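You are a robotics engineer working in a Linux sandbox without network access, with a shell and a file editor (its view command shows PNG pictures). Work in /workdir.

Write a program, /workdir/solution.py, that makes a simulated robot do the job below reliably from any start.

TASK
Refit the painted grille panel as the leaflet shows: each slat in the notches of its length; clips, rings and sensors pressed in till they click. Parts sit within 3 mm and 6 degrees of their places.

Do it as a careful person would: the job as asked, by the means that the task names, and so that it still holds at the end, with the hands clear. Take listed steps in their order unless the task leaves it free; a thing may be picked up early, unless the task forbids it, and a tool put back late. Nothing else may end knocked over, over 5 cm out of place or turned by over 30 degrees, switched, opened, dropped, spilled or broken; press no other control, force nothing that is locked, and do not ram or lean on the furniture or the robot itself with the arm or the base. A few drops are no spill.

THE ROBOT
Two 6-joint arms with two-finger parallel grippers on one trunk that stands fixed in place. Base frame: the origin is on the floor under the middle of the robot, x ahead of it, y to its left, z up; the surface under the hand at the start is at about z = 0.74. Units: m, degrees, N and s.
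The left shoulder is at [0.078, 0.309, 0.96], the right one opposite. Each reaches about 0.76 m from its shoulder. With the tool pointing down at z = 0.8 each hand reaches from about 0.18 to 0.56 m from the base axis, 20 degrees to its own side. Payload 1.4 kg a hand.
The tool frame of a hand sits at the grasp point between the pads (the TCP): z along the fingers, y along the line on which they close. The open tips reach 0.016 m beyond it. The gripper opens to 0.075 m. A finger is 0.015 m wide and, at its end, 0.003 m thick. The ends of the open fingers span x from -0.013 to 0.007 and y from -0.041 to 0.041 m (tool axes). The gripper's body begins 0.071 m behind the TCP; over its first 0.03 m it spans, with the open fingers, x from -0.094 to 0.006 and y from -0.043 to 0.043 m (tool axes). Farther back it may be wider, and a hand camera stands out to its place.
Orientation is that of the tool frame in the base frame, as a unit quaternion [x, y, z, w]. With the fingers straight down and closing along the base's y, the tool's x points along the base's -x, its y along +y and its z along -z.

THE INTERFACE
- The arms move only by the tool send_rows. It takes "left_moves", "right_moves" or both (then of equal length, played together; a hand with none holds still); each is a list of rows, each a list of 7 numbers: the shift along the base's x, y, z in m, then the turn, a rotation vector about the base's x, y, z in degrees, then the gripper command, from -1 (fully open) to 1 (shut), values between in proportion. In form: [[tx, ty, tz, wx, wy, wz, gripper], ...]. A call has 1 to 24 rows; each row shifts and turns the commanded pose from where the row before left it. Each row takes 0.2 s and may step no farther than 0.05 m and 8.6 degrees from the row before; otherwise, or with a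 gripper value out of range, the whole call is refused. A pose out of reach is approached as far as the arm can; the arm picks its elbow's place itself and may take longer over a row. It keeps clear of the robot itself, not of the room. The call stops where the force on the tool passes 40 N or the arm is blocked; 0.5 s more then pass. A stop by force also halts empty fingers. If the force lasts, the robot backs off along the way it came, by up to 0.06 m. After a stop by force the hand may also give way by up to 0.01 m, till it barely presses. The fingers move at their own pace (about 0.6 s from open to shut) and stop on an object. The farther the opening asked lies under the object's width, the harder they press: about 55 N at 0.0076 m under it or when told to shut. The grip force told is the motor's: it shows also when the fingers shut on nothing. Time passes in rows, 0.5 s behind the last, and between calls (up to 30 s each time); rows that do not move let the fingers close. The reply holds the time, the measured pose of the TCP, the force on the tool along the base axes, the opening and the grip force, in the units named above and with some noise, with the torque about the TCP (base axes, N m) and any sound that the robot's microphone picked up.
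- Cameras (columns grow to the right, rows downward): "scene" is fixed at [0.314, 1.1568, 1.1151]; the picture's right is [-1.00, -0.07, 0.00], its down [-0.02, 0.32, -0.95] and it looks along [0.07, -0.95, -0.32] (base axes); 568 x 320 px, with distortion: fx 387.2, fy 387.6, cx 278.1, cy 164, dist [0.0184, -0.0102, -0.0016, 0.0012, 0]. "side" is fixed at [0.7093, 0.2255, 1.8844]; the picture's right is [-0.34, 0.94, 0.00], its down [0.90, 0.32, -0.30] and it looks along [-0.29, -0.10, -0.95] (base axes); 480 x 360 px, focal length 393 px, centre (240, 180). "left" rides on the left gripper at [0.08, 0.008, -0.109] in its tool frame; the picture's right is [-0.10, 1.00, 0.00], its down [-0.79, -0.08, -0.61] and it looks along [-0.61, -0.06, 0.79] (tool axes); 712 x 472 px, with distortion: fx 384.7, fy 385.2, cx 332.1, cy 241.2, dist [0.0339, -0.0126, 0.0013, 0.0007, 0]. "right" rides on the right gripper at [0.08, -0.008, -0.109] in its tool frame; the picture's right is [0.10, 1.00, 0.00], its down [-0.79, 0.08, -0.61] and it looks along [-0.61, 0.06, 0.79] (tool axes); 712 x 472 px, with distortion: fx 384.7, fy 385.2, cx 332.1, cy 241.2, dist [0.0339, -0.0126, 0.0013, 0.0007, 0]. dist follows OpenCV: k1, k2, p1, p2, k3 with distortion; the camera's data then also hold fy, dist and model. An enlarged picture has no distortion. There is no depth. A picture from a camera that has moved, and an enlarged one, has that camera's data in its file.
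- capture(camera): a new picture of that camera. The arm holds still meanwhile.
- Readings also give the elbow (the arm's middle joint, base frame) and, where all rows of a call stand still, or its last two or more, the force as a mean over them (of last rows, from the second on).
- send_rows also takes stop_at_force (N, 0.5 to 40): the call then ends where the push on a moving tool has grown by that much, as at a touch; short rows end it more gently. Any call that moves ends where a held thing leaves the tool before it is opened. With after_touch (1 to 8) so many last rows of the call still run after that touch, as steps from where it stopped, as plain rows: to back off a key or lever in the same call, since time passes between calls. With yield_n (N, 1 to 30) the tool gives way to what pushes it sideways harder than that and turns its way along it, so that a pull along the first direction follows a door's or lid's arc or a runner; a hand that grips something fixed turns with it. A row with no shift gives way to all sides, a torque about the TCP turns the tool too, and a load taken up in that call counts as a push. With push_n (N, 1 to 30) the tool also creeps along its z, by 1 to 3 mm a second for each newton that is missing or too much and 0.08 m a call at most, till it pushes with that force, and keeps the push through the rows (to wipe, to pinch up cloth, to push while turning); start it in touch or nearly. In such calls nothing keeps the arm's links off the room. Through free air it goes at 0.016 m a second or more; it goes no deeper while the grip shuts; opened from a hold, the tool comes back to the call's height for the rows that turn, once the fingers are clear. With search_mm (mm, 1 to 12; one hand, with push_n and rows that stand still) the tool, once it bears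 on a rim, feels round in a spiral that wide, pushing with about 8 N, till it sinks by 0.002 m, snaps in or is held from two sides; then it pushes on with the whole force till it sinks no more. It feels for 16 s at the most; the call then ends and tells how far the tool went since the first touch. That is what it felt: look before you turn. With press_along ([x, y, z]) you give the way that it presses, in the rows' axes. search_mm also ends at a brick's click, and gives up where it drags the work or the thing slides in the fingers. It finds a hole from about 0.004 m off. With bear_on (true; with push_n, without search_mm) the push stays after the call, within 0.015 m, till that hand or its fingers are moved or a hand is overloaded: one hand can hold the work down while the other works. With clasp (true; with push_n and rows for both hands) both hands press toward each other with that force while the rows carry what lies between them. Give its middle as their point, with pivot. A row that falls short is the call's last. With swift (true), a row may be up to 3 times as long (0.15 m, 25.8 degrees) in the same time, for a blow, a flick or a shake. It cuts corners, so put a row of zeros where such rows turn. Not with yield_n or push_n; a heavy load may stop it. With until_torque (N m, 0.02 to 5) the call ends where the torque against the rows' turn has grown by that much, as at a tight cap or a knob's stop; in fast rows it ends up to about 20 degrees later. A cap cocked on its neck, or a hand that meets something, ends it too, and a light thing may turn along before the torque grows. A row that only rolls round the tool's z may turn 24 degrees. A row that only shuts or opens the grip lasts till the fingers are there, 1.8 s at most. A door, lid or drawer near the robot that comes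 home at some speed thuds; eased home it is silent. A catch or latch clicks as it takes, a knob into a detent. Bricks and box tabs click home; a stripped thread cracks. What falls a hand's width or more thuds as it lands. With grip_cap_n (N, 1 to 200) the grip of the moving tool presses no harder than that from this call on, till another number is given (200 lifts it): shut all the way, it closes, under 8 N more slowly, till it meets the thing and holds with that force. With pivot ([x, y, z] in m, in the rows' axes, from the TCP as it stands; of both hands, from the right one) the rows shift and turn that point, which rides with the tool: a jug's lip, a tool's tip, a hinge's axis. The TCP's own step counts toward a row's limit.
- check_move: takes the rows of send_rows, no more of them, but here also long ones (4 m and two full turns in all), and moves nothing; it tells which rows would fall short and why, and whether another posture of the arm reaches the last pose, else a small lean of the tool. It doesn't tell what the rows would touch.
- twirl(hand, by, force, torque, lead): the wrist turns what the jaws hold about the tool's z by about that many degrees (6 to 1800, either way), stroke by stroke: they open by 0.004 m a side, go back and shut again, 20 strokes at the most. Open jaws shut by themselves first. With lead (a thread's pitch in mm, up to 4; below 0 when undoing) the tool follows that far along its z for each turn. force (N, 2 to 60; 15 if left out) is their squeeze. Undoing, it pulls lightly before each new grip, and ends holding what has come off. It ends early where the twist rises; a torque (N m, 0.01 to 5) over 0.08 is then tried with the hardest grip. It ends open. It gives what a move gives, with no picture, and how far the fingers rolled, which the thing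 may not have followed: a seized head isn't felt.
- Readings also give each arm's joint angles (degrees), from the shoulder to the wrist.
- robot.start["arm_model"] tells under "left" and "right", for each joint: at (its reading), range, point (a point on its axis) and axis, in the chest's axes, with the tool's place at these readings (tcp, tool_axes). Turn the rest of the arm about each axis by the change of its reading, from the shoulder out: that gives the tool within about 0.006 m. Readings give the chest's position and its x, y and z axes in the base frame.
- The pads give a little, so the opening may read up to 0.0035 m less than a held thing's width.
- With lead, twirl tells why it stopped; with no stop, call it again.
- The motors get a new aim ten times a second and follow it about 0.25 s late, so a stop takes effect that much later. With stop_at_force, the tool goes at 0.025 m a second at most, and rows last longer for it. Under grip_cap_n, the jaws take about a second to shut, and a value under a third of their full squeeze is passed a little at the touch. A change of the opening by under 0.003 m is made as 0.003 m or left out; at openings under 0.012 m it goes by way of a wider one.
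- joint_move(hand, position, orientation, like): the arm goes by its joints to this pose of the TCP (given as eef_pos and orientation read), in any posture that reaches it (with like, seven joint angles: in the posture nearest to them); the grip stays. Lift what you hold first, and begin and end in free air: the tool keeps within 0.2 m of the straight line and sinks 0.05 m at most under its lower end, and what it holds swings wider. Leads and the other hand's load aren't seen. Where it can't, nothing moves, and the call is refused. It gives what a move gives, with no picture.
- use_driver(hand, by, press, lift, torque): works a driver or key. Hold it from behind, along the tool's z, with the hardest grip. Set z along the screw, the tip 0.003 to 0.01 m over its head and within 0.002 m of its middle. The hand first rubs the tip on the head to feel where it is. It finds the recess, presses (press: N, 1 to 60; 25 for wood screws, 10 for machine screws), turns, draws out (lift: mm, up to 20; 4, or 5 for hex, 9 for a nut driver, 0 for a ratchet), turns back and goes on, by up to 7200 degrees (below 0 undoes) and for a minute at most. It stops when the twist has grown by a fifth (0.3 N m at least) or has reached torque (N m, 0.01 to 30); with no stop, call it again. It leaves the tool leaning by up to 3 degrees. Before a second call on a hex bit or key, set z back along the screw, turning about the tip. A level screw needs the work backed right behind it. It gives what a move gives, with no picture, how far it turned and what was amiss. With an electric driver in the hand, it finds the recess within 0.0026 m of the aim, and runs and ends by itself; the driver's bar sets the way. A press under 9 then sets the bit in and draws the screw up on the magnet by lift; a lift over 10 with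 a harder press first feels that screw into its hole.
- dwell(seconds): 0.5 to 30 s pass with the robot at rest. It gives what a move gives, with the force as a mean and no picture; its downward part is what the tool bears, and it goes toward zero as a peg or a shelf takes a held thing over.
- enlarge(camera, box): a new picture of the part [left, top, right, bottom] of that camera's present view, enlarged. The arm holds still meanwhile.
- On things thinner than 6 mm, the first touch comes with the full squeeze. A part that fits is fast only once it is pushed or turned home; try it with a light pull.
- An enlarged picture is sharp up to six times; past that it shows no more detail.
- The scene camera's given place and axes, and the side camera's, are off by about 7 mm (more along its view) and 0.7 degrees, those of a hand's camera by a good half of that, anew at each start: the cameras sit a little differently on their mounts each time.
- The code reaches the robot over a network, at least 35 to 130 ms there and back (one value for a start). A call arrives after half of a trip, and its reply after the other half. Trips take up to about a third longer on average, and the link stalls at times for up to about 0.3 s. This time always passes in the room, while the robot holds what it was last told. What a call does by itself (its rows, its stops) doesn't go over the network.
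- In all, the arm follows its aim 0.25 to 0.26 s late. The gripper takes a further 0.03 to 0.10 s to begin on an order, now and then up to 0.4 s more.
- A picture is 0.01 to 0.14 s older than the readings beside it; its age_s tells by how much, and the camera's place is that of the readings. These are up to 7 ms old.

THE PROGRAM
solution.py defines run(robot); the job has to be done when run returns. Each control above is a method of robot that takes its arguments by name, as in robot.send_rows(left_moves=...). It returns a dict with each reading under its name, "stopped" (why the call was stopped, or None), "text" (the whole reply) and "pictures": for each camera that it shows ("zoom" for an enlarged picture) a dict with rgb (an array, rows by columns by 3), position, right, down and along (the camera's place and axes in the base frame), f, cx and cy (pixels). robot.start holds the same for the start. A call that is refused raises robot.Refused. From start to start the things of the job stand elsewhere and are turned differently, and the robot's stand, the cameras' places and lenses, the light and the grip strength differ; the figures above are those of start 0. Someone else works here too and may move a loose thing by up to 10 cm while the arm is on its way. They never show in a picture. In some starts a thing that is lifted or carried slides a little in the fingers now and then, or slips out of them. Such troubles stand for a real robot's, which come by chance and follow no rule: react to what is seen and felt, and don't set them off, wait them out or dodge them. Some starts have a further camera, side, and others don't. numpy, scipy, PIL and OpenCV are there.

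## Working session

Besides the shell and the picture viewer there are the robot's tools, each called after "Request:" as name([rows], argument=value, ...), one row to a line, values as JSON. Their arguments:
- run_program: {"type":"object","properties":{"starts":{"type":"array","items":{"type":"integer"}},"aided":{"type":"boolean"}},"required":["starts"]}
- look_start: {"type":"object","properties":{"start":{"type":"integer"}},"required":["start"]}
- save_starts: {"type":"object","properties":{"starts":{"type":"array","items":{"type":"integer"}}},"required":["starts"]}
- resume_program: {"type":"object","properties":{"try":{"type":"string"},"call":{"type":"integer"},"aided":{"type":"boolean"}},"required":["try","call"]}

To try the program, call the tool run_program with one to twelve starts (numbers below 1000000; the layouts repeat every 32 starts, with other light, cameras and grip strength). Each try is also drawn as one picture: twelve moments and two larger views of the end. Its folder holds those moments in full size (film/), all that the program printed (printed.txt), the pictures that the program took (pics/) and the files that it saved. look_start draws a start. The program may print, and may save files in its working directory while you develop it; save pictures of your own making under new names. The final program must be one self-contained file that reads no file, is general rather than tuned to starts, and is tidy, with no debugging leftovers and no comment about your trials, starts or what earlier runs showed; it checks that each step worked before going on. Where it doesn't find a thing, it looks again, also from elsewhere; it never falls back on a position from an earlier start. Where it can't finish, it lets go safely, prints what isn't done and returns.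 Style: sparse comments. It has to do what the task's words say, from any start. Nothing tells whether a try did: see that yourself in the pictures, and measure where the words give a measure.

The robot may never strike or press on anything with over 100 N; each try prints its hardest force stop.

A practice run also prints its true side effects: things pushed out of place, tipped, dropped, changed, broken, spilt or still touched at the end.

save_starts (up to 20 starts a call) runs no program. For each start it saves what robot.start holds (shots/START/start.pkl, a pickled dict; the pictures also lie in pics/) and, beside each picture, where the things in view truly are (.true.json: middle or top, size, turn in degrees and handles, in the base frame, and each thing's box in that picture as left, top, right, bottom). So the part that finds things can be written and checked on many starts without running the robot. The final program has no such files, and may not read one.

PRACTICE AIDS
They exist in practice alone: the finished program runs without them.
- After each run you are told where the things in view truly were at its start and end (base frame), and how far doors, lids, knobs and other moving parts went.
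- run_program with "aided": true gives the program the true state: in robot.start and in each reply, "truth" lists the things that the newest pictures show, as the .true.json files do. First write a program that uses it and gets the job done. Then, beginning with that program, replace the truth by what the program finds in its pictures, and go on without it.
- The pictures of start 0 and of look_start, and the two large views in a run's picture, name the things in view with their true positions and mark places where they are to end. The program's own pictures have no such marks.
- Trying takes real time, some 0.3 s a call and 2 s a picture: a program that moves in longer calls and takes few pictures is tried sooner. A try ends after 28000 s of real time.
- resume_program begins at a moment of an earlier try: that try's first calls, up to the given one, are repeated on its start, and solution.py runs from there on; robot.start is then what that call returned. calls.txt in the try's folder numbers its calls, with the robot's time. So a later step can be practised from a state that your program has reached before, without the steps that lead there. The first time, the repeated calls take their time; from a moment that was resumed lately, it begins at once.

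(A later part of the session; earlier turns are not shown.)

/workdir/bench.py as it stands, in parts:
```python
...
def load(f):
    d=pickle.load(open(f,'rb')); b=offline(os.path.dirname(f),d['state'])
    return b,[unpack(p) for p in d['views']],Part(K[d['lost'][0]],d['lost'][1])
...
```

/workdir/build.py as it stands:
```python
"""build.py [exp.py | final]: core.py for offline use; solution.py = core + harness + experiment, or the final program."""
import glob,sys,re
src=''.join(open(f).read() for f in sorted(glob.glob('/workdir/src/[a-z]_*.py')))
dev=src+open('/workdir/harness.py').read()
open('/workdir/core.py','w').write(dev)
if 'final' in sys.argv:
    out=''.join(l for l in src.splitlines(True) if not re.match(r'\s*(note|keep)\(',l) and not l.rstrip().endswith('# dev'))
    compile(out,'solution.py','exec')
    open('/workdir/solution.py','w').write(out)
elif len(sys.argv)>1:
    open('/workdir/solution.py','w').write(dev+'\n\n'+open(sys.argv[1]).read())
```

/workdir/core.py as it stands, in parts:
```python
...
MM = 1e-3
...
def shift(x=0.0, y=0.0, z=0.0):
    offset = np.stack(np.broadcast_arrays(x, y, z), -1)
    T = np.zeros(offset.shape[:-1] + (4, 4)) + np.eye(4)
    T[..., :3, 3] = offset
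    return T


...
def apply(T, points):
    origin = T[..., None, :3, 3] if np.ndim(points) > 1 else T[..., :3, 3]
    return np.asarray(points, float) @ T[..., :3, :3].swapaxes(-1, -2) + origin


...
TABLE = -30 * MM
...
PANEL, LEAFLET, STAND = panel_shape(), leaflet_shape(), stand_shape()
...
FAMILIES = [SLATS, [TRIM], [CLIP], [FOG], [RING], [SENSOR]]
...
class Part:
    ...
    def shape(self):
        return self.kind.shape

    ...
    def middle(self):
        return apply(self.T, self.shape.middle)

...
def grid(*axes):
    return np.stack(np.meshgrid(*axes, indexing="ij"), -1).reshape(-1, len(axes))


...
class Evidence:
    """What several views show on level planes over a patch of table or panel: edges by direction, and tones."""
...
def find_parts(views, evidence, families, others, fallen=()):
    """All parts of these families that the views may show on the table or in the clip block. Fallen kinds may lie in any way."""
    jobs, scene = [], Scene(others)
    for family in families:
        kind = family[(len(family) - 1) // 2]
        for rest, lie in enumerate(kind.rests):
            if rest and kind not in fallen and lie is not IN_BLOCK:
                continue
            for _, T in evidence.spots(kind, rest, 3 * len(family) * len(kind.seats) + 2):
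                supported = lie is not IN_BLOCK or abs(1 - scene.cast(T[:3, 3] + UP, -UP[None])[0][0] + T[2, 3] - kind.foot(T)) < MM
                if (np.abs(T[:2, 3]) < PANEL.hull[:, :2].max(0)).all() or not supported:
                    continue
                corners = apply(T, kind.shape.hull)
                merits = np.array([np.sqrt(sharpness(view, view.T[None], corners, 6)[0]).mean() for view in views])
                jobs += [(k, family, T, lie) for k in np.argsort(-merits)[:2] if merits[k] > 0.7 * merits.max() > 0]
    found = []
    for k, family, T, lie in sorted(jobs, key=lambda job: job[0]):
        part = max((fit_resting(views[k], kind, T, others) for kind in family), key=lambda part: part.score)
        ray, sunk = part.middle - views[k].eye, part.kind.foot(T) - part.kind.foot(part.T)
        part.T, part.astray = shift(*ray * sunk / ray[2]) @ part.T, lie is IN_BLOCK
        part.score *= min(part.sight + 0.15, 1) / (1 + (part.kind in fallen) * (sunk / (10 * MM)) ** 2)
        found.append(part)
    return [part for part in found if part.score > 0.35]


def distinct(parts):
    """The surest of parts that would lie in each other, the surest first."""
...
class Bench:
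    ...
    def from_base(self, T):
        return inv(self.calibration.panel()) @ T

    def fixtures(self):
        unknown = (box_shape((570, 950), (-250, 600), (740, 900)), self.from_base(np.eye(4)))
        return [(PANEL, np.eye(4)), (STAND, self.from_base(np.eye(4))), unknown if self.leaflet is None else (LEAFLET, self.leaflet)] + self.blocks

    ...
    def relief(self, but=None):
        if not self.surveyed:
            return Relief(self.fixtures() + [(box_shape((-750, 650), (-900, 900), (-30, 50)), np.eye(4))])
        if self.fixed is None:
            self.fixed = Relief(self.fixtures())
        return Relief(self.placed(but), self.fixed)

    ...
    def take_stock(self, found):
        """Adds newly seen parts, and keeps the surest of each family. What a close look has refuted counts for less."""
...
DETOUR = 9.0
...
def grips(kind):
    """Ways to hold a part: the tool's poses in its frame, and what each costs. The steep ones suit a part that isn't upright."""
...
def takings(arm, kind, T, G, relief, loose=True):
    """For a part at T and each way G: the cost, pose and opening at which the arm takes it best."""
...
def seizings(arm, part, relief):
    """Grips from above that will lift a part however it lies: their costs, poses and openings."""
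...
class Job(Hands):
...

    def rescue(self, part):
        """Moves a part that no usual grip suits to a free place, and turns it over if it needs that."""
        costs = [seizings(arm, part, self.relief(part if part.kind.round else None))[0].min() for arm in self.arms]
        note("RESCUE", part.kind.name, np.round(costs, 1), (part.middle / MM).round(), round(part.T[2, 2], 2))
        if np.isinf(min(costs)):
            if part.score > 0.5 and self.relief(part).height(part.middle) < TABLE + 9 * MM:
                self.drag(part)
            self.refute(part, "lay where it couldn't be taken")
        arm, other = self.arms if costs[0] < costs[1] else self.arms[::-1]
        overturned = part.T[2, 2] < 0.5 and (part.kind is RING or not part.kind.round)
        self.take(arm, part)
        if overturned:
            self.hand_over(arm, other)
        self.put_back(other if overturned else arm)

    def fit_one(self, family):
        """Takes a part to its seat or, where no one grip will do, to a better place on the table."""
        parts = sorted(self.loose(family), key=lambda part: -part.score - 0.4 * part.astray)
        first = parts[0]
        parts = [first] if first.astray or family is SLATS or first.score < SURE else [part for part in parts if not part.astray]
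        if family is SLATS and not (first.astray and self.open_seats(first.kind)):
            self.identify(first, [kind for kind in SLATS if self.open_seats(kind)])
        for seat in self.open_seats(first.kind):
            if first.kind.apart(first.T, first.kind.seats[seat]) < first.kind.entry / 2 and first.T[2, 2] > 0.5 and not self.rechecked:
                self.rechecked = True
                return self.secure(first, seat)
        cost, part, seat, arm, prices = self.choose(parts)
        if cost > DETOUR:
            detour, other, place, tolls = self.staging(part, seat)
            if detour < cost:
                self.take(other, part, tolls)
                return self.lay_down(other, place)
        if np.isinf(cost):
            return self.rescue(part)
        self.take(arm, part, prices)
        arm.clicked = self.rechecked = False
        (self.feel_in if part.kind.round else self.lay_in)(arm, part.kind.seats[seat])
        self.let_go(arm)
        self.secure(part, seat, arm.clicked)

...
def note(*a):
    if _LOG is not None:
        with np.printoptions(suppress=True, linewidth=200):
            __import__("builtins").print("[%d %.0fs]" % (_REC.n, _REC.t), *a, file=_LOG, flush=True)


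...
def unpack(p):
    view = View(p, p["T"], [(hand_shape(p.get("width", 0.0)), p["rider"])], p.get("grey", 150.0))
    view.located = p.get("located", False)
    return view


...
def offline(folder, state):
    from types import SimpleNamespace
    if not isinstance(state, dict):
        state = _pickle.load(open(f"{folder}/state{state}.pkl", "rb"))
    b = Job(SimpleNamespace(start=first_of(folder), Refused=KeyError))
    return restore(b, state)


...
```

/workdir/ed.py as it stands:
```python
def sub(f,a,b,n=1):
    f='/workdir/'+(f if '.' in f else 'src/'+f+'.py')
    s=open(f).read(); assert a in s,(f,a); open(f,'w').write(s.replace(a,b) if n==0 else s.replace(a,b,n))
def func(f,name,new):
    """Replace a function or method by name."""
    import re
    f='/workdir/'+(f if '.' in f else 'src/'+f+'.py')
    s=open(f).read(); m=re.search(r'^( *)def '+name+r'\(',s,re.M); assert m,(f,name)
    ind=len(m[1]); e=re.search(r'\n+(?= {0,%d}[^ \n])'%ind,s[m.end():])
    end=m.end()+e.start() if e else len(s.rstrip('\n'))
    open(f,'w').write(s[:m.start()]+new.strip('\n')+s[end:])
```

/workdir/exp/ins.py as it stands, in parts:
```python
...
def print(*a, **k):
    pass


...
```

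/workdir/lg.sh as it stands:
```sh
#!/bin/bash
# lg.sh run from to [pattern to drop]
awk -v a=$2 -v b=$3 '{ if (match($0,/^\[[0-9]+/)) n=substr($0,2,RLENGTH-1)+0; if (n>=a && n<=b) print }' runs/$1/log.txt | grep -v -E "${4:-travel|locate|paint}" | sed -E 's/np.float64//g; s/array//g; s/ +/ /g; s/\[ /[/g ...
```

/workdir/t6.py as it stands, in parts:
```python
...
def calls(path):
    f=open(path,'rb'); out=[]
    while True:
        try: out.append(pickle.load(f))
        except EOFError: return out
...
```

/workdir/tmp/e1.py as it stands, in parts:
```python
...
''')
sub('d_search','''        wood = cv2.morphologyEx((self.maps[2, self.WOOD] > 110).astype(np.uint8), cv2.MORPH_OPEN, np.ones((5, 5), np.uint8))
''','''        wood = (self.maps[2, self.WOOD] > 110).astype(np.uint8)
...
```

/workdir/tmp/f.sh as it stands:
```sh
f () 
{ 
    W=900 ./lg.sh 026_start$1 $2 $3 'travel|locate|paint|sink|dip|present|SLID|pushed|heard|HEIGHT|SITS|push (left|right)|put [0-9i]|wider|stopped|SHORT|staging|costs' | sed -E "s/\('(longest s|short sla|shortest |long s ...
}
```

```bash
cd /workdir && W=220 ./lg.sh 026_start30 98 105 'zzz'; echo; W=220 ./lg.sh 026_start30 296 306 'paint'; python3 - <<'E'
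import pickle,numpy as np
f=open('/workdir/runs/026_start30/calls.pkl','rb'); C=[]
while True:
    try: C.append(pickle.load(f))
    except EOFError: break
for n in list(range(98,105))+list(range(299,306)):
    nm,k,r=C[n]
    rows=np.array(k.get('right_moves',k.get('left_moves',[[0]*7])))
    print(n,nm,len(rows),(rows[:,:3].sum(0)*1000).round(1),{a:b for a,b in k.items() if 'moves' not in a},r.get('right_eef_pos'),r.get('right_contact_force'),r.get('right_gripper_width'),r.get('stopped'),r.get('heard'), 'OOR' if 'out of reach' in r.get('text','') else '', r.get('right_joint angles'))
E
echo; source tmp/f.sh; f 28 155 190; f 29 112 126
```

```text
[98 157s] locate right doubt 2.7 score 0.0 0 off [0.0 0.0 0.0 0.0 0.0 0.]
[98 157s] spot push clip 0.79 (0.79, 1.0, 78) moved [-1.0 -1.9 1.2] False
[98 157s] take right push clip cost 11.5 tilt (-20, -8, 57) miss [-6.6 0.1 -1.2 -8.5 -4.6 0.3]
[104 163s] TROUBLE a push clip wasn't gripped
[104 163s] truth-est [4.2 -5.4 0.8] z 0.749 tilt 90 est 92.7 yaw 
[105 165s] travel right [-95.0 -353.0 87.] miss [0.8 0.8 -2.] [-0.0 -0.1 0.] None

[297 506s] travel left [-335.0 425.0 210.] miss [-0.9 -1.7 1.4] [-0.3 -0.6 -0.3] None
[298 510s] travel right [54.0 -125.0 58.] miss [4.1 -1.6 -2.1] [-0.3 -0.1 0.] None
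[299 510s] locate right doubt 2.7 score 0.94 165 off [-1.28 -0.51 0.47 -0.14 0.15 0.13]
[299 510s] SITS push clip [(0.91, 50, (1.8)), (0.93, 50, (1.9))] 1.0 [True]
[299 510s] truth-est [7.4 -8.8 5.1] z 0.777 tilt 0 est 0.6 yaw 
[303 514s] heard snap
[303 514s] stopped stopped in row 4 (right hand): the force on the tool passed its limit at 40 N (the readings are from after the stop); the commanded pose is now the measured one
[303 514s] pushed [2.7 1.3 -0.3 0.3 -0.8 0.1] True [0.0 0.2 1.3]
[303 514s] truth-est [7.4 -8.8 4.1] z 0.776 tilt 0 est 0.6 yaw 
[306 521s] travel right [-342.0 -535.0 209.] miss [-2.5 0.2 4.7] [0.1 0.2 0.4] None
98 capture 1 [0 0 0] {'camera': 'right'} None None None None None  None
99 send_rows 2 [-6.9  0.  -1.4] {} [0.4073, -0.312, 0.7914] [1.5, 0.4, 0.1] 0.031 None None  [11.9, 42.5, 0.0, 97.6, 48.6, 109.0, -45.0]
100 send_rows 1 [1.5 2.  1.6] {} [0.41, -0.3092, 0.793] [-0.9, -0.5, 0.5] 0.031 None None  [12.3, 42.5, 0.0, 97.1, 48.8, 109.1, -44.7]
101 send_rows 4 [  2.6  -3.  -32.4] {} [0.4118, -0.3153, 0.7666] [-2.4, 1.0, 6.5] 0.031 None None  [11.9, 46.7, 0.0, 97.3, 44.6, 110.7, -44.9]
102 send_rows 1 [0. 0. 0.] {} [0.4117, -0.3154, 0.7666] [-2.0, 0.7, 6.6] 0.031 None None  [11.9, 46.7, 0.0, 97.3, 44.6, 110.7, -44.9]
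103 send_rows 3 [-1.7  6.2 26.4] {} [0.4115, -0.307, 0.7865] [0.2, -0.1, -0.7] 0.031 None None  [12.2, 43.2, 0.0, 97.0, 47.8, 107.9, -45.1]
104 send_rows 1 [-1.5 -2.2  6.5] {} [0.4096, -0.3081, 0.794] [2.3, 0.6, -1.3] 0.031 None None  [12.3, 42.0, 0.0, 97.5, 48.5, 108.6, -45.0]
299 capture 1 [0 0 0] {'camera': 'right'} None None None None None  None
300 send_rows 1 [  5.1  -1.9 -13.6] {} [0.5865, -0.0738, 0.8165] [-1.8, -0.4, 0.2] 0.0 None None  [23.0, 64.2, 0.0, 44.8, 45.4, 89.9, 3.2]
301 send_rows 1 [ 0.5 -0.5 -1.2] {} [0.5877, -0.0745, 0.8141] [-4.2, -0.9, -0.9] 0.0 None None  [22.9, 64.7, 0.0, 44.3, 45.4, 89.9, 3.1]
302 send_rows 1 [-0.7  0.2  1.2] {} [0.5868, -0.0749, 0.813] [-5.5, -1.5, -0.9] 0.0 None None  [22.9, 64.6, 0.0, 44.7, 45.3, 89.9, 3.1]
303 send_rows 4 [0. 0. 0.] {'push_n': 27, 'press_along': [0, 0, -1]} [0.5898, -0.073, 0.807] [0.0, 0.2, 1.3] 0.0 stopped in row 4 (right hand): the force on the tool passed its limit at 40 N (the readings are from after the stop); the commanded pose is now the measured one snap  [23.0, 64.6, 0.0, 46.3, 42.7, 89.9, 3.1]
304 send_rows 3 [-2.8 -1.4 22.3] {} [0.5867, -0.0747, 0.8247] [-2.3, -1.4, -1.5] 0.0 None None  [22.9, 63.6, 0.0, 44.0, 46.7, 89.9, 3.1]
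305 send_rows 1 [0.3 0.3 4.6] {} [0.5868, -0.0745, 0.8313] [-5.2, -3.2, -0.1] 0.0 None None  [22.9, 64.7, 0.0, 40.3, 49.9, 89.9, 3.1]

[157 278s] truth-est [-3.8 10.9 4.1] z 0.777 tilt 0 est 0.4 yaw 
[160 281s] truth-est [-3.8 10.9 3.1] z 0.776 tilt 0 est 0.4 yaw 
[162 283s] take right  cost 7.7 tilt (45, -8, 74) miss [427.2 542.7 -189.5 -1.0 -53.9 116.7]
[166 294s] spot  0.03 (0.31, 0.11, 50) moved [11.6 10.0 0.2] True
[166 294s] TROUBLE a  isn't where it was
[166 294s] truth-est [-7.1 111.7 4.5] z 0.75 tilt 90 est 90.0 yaw 
[174 310s] found [('', False, 0.93, (0.95, 1.0, 67), [139.0, -73.0, -20.0], 91), ('', False, 0.41, (0.5, 0.82, 64), [-22.0, -292.0, -21.0], 90)]
[174 310s] stock [('', 0.93, 139, -73), ]
[174 310s] RESCUE  [1.6 inf] [139.0 -73.0 -20.] -0.02
[174 310s] take left  cost 1.6 tilt (36, 0, -70) miss [43.2 -30.0 -95.1 -5.9 -1.7 -5.8]
[176 318s] spot  0.8 (0.8, 1.0, 58) moved [0.4 -0.0 -0.4] True
[176 318s] take left  cost 1.6 tilt (36, 0, -70) miss [2.1 -2.2 -4.7 -0.2 0.2 0.]
[180 322s] at part [0.4 -0.4 -0.3 0.1 -0.1 0.1]
[181 324s] gripped 19.1
[183 325s] hold 0.97 37 [-0.7 -0.0 0.1 0.0 -0.6 0.] width 19.1 True
[183 325s] truth-est [-0.2 15.1 3.4] z 0.771 tilt 90 est 90.1 yaw 
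[189 340s] TROUBLE a  was put back
[189 340s] truth-est [-10.8 0.1 0.9] z 0.75 tilt 90 est 90.2 yaw 
[113 192s] truth-est [5.4 4.7 4.] z 0.777 tilt 0 est 0.2 yaw 
[117 196s] truth-est [5.4 4.7 3.] z 0.776 tilt 0 est 0.2 yaw 
[119 198s] take left  cost 4.7 tilt (45, 0, -9) miss [164.4 -485.7 -188.8 14.5 -39.3 -58.9]
[122 209s] spot  0.5 (0.5, 1.0, 37) moved [5.2 -9.3 -2.5] True
[122 209s] TROUBLE a  can't be reached as planned
[122 209s] take right  cost 2.7 tilt (3, 0, 11) miss [118.3 245.9 -187.7 0.7 -1.0 67.1]
[125 219s] spot  0.86 (0.86, 1.0, 71) moved [-3.2 -2.0 0.8] True
[125 219s] take right  cost 2.7 tilt (-1, 0, 10) miss [-0.8 -6.1 0.6 -0.9 4.6 -1.]
```

```bash
cd /workdir && python3 - <<'E'
from ed import *
sub('d_search','''                if (np.abs(T[:2, 3]) < PANEL.hull[:, :2].max(0)).all() or not supported:''',
'''                if (np.abs(apply(T, kind.shape.middle)[:2]) < PANEL.hull[:, :2].max(0) - 5 * MM).all() or not supported:''')
sub('j_job','''    def rescue(self, part):
        """Moves a part that no usual grip suits to a free place, and turns it over if it needs that."""
        costs = [seizings(arm, part, self.relief(part if part.kind.round else None))[0].min() for arm in self.arms]
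''','''    def rescue_costs(self, part):
        return [seizings(arm, part, self.relief(part if part.kind.round else None))[0].min() for arm in self.arms]

    def awkward(self, part):
        """Whether every usual grip on a part is far worse than some other one."""
        G, own = grips(part.kind)
        usual = min((takings(arm, part.kind, part.T, G, self.relief())[0] + own).min() for arm in self.arms)
        note("usual", round(usual, 1))
        return usual > DETOUR and usual > min(self.rescue_costs(part)) + 7

    def rescue(self, part):
        """Moves a part that no usual grip suits to a free place, and turns it over if it needs that."""
        costs = self.rescue_costs(part)
''')
sub('j_job','''        if cost > DETOUR:
            detour, other''','''        if cost > DETOUR and self.awkward(part):
            return self.rescue(part)
        if cost > DETOUR:
            detour, other''')
E
python3 build.py >/dev/null; cat > t65.py <<'E'
import pickle,sys,glob,numpy as np,cv2,time
from core import *
for run in sys.argv[1:]:
    run='runs/'+run
    f=sorted(glob.glob(run+'/survey*.pkl'),key=lambda f:int(f.split('survey')[1][:-4]))[0]; n=int(f.split('survey')[1][:-4])
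    b=offline(run,n); d=pickle.load(open(f,'rb')); views=[unpack(p) for p in d['views']]
    old=[(p.kind.name[:5],round(p.score,2)) for p in b.parts if p.score<0.7]
    corners = b.from_base(shift(*grid((0.15, 0.8), (-0.53, 0.8), [0]).T))[:, :2, 3]
    ev=Evidence(views,corners.min(0),corners.max(0),TABLE,b.fixtures())
    found=find_parts(views,ev,FAMILIES,b.fixtures()); b.parts=[]; b.take_stock(found)
    extra=[p for p in distinct(found) if p not in b.parts]
    print(run,len(b.parts),'weak before',old,'now',[(p.kind.name[:5],round(p.score,2)) for p in b.parts if p.score<0.7],'best false',[(p.kind.name[:5],round(p.score,2),(p.middle[:2]/MM).round().tolist()) for p in extra[:2]],flush=True)
    print('   awkward',[(p.kind.name[:5],(p.middle[:2]/MM).round().tolist(),np.round(b.rescue_costs(p),1).tolist()) for p in b.parts if b.awkward(p)])
E
python3 t65.py 026_start217 026_start30 026_start28 026_start116 026_start29 026_start216 024_start49 024_start51 024_start58 022_start160 022_start161 022_start173 2>&1 | sed 's/np.float64//g'; cat exp/job.py
```

```text
runs/026_start217 16 weak before [('short', (0.61)), ('push ', (0.47)), ('fog l', (0.68)), ('fog l', (0.66))] now [('short', (0.61)), ('fog l', (0.68)), ('fog l', (0.66))] best false [('short', (0.57), [-143.0, -72.0]), ('push ', (0.47), [-93.0, 123.0])]
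   awkward []
runs/026_start30 16 weak before [('fog l', (0.64))] now [('fog l', (0.64))] best false [('push ', (0.58), [-160.0, 82.0]), ('parki', (0.48), [131.0, 113.0])]
   awkward [('push ', [169.0, -219.0], [inf, 3.5])]
runs/026_start28 16 weak before [('longe', (0.68)), ('fog l', (0.66)), ('fog l', (0.66))] now [('longe', (0.68)), ('fog l', (0.66)), ('fog l', (0.66))] best false [('side ', (0.5), [-74.0, -291.0]), ('push ', (0.46), [-174.0, 102.0])]
   awkward []
runs/026_start116 16 weak before [('fog l', (0.7)), ('fog l', (0.61))] now [('fog l', (0.7)), ('fog l', (0.61))] best false [('push ', (0.45), [-100.0, 52.0])]
   awkward [('push ', [209.0, -382.0], [inf, 2.4]), ('push ', [104.0, -155.0], [5.3, 3.1]), ('push ', [210.0, -186.0], [inf, 3.4])]
runs/026_start29 16 weak before [('side ', (0.66))] now [('side ', (0.66))] best false [('push ', (0.45), [-158.0, 54.0]), ('push ', (0.44), [-201.0, 262.0])]
   awkward []
runs/026_start216 16 weak before [('fog l', (0.7)), ('fog l', (0.7))] now [('fog l', (0.7)), ('fog l', (0.7))] best false [('push ', (0.55), [-172.0, 289.0]), ('side ', (0.38), [-137.0, -611.0])]
   awkward []
runs/024_start49 15 weak before [('short', (0.67)), ('short', (0.45)), ('fog l', (0.69)), ('fog l', (0.69))] now [('short', (0.67)), ('short', (0.45)), ('fog l', (0.69)), ('fog l', (0.69))] best false [('push ', (0.53), [-139.0, -259.0]), ('push ', (0.42), [-168.0, 172.0])]
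   awkward [('push ', [150.0, -376.0], [inf, 3.2]), ('parki', [240.0, 245.0], [11.6, inf])]
runs/024_start51 16 weak before [('long ', (0.63))] now [('long ', (0.63)), ('push ', (0.49))] best false [('push ', (0.49), [-206.0, -35.0]), ('side ', (0.44), [-31.0, -258.0])]
   awkward []
runs/024_start58 15 weak before [('short', (0.69)), ('long ', (0.49)), ('push ', (0.54)), ('fog l', (0.64))] now [('short', (0.69)), ('long ', (0.49)), ('push ', (0.53)), ('fog l', (0.64))] best false [('side ', (0.56), [-103.0, -610.0]), ('side ', (0.56), [-206.0, 211.0])]
   awkward []
runs/022_start160 15 weak before [('short', (0.61)), ('fog l', (0.66))] now [('short', (0.61)), ('fog l', (0.66))] best false [('side ', (0.61), [-28.0, -667.0]), ('push ', (0.53), [-219.0, 44.0])]
   awkward []
runs/022_start161 16 weak before [] now [] best false [('side ', (0.51), [-38.0, -622.0]), ('short', (0.5), [146.0, 606.0])]
   awkward []
runs/022_start173 16 weak before [('long ', (0.61))] now [('long ', (0.61))] best false [('push ', (0.5), [161.0, 165.0]), ('push ', (0.49), [-117.0, -19.0])]
   awkward []
START = int(_os.getcwd().split("start")[-1]) if "start" in _os.getcwd() else 0


class Dropper(Job):
    """Dev only: lets parts fall on their way, to practise finding them again."""
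    rng = np.random.default_rng(START)
    drops = {}

    def present(self, arm, place, posed, dip=0):
        part = arm.load
        family = part.kind.width
        far = norm(part.T[:3, 3] - place[:3, 3]) > 0.06
        if far and self.drops.get(family, 0) < 1 and self.rng.random() < 1.2 / self.lacking([f for f in FAMILIES if part.kind in f][0]) and any(place is s for s in part.kind.seats):
            self.drops[family] = self.drops.get(family, 0) + 1
            cost, poses = puttings(arm, part.kind, raised(place, 2.5 * MM), inv(arm.hold)[None], self.relief(part), span(dip, 3))
            steps = arm.steps(route(arm, posed(poses[0] @ arm.hold) @ inv(arm.hold), self.outline_of(arm), self.relief(part)))
            k = int(self.rng.uniform(0.25, 1.0) * len(steps))
            rows = [[*map(float, s[:3]), *map(float, s[3:] / DEG), 1.0 if i < k - 1 else 1 - 2 * min(part.kind.width + 0.008, OPEN) / OPEN] for i, s in enumerate(steps[:k + 1])]
            for batch in batches(rows, 24):
                arm.take(self.robot.send_rows(**{arm.side + "_moves": batch}))
            part.T, arm.load, arm.error = arm.tool @ arm.hold, None, np.zeros(6)
            arm.grip(part.kind.width + 0.008)
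            note("DROPPED", part.kind.name, k, len(steps), (part.middle / MM).round())
            raise Gone(part, "was dropped on purpose")
        return super().present(arm, place, posed, dip)


def run(robot):
    import resource
    robot = begin(robot)
    job = (Dropper if START >= 3200 else Job)(robot)
    try:
        job.survey()
        save_state(job)
        for family in FAMILIES:
            try:
                job.fit_family(family)
            except Trouble as trouble:
                note("FAILED", trouble)
                print("FAILED", trouble)
                job.leave()
    except Exception:
        note(_tb.format_exc())
        print("EXC")
    job.leave()
    note("cpu", _time.process_time(), "rss", resource.getrusage(resource.RUSAGE_SELF).ru_maxrss // 1024)
```

```bash
cd /workdir && python3 build.py final >/dev/null; cp solution.py final_027.py; cp -r src src_027; python3 build.py exp/job.py
```

```text
(no output)
```

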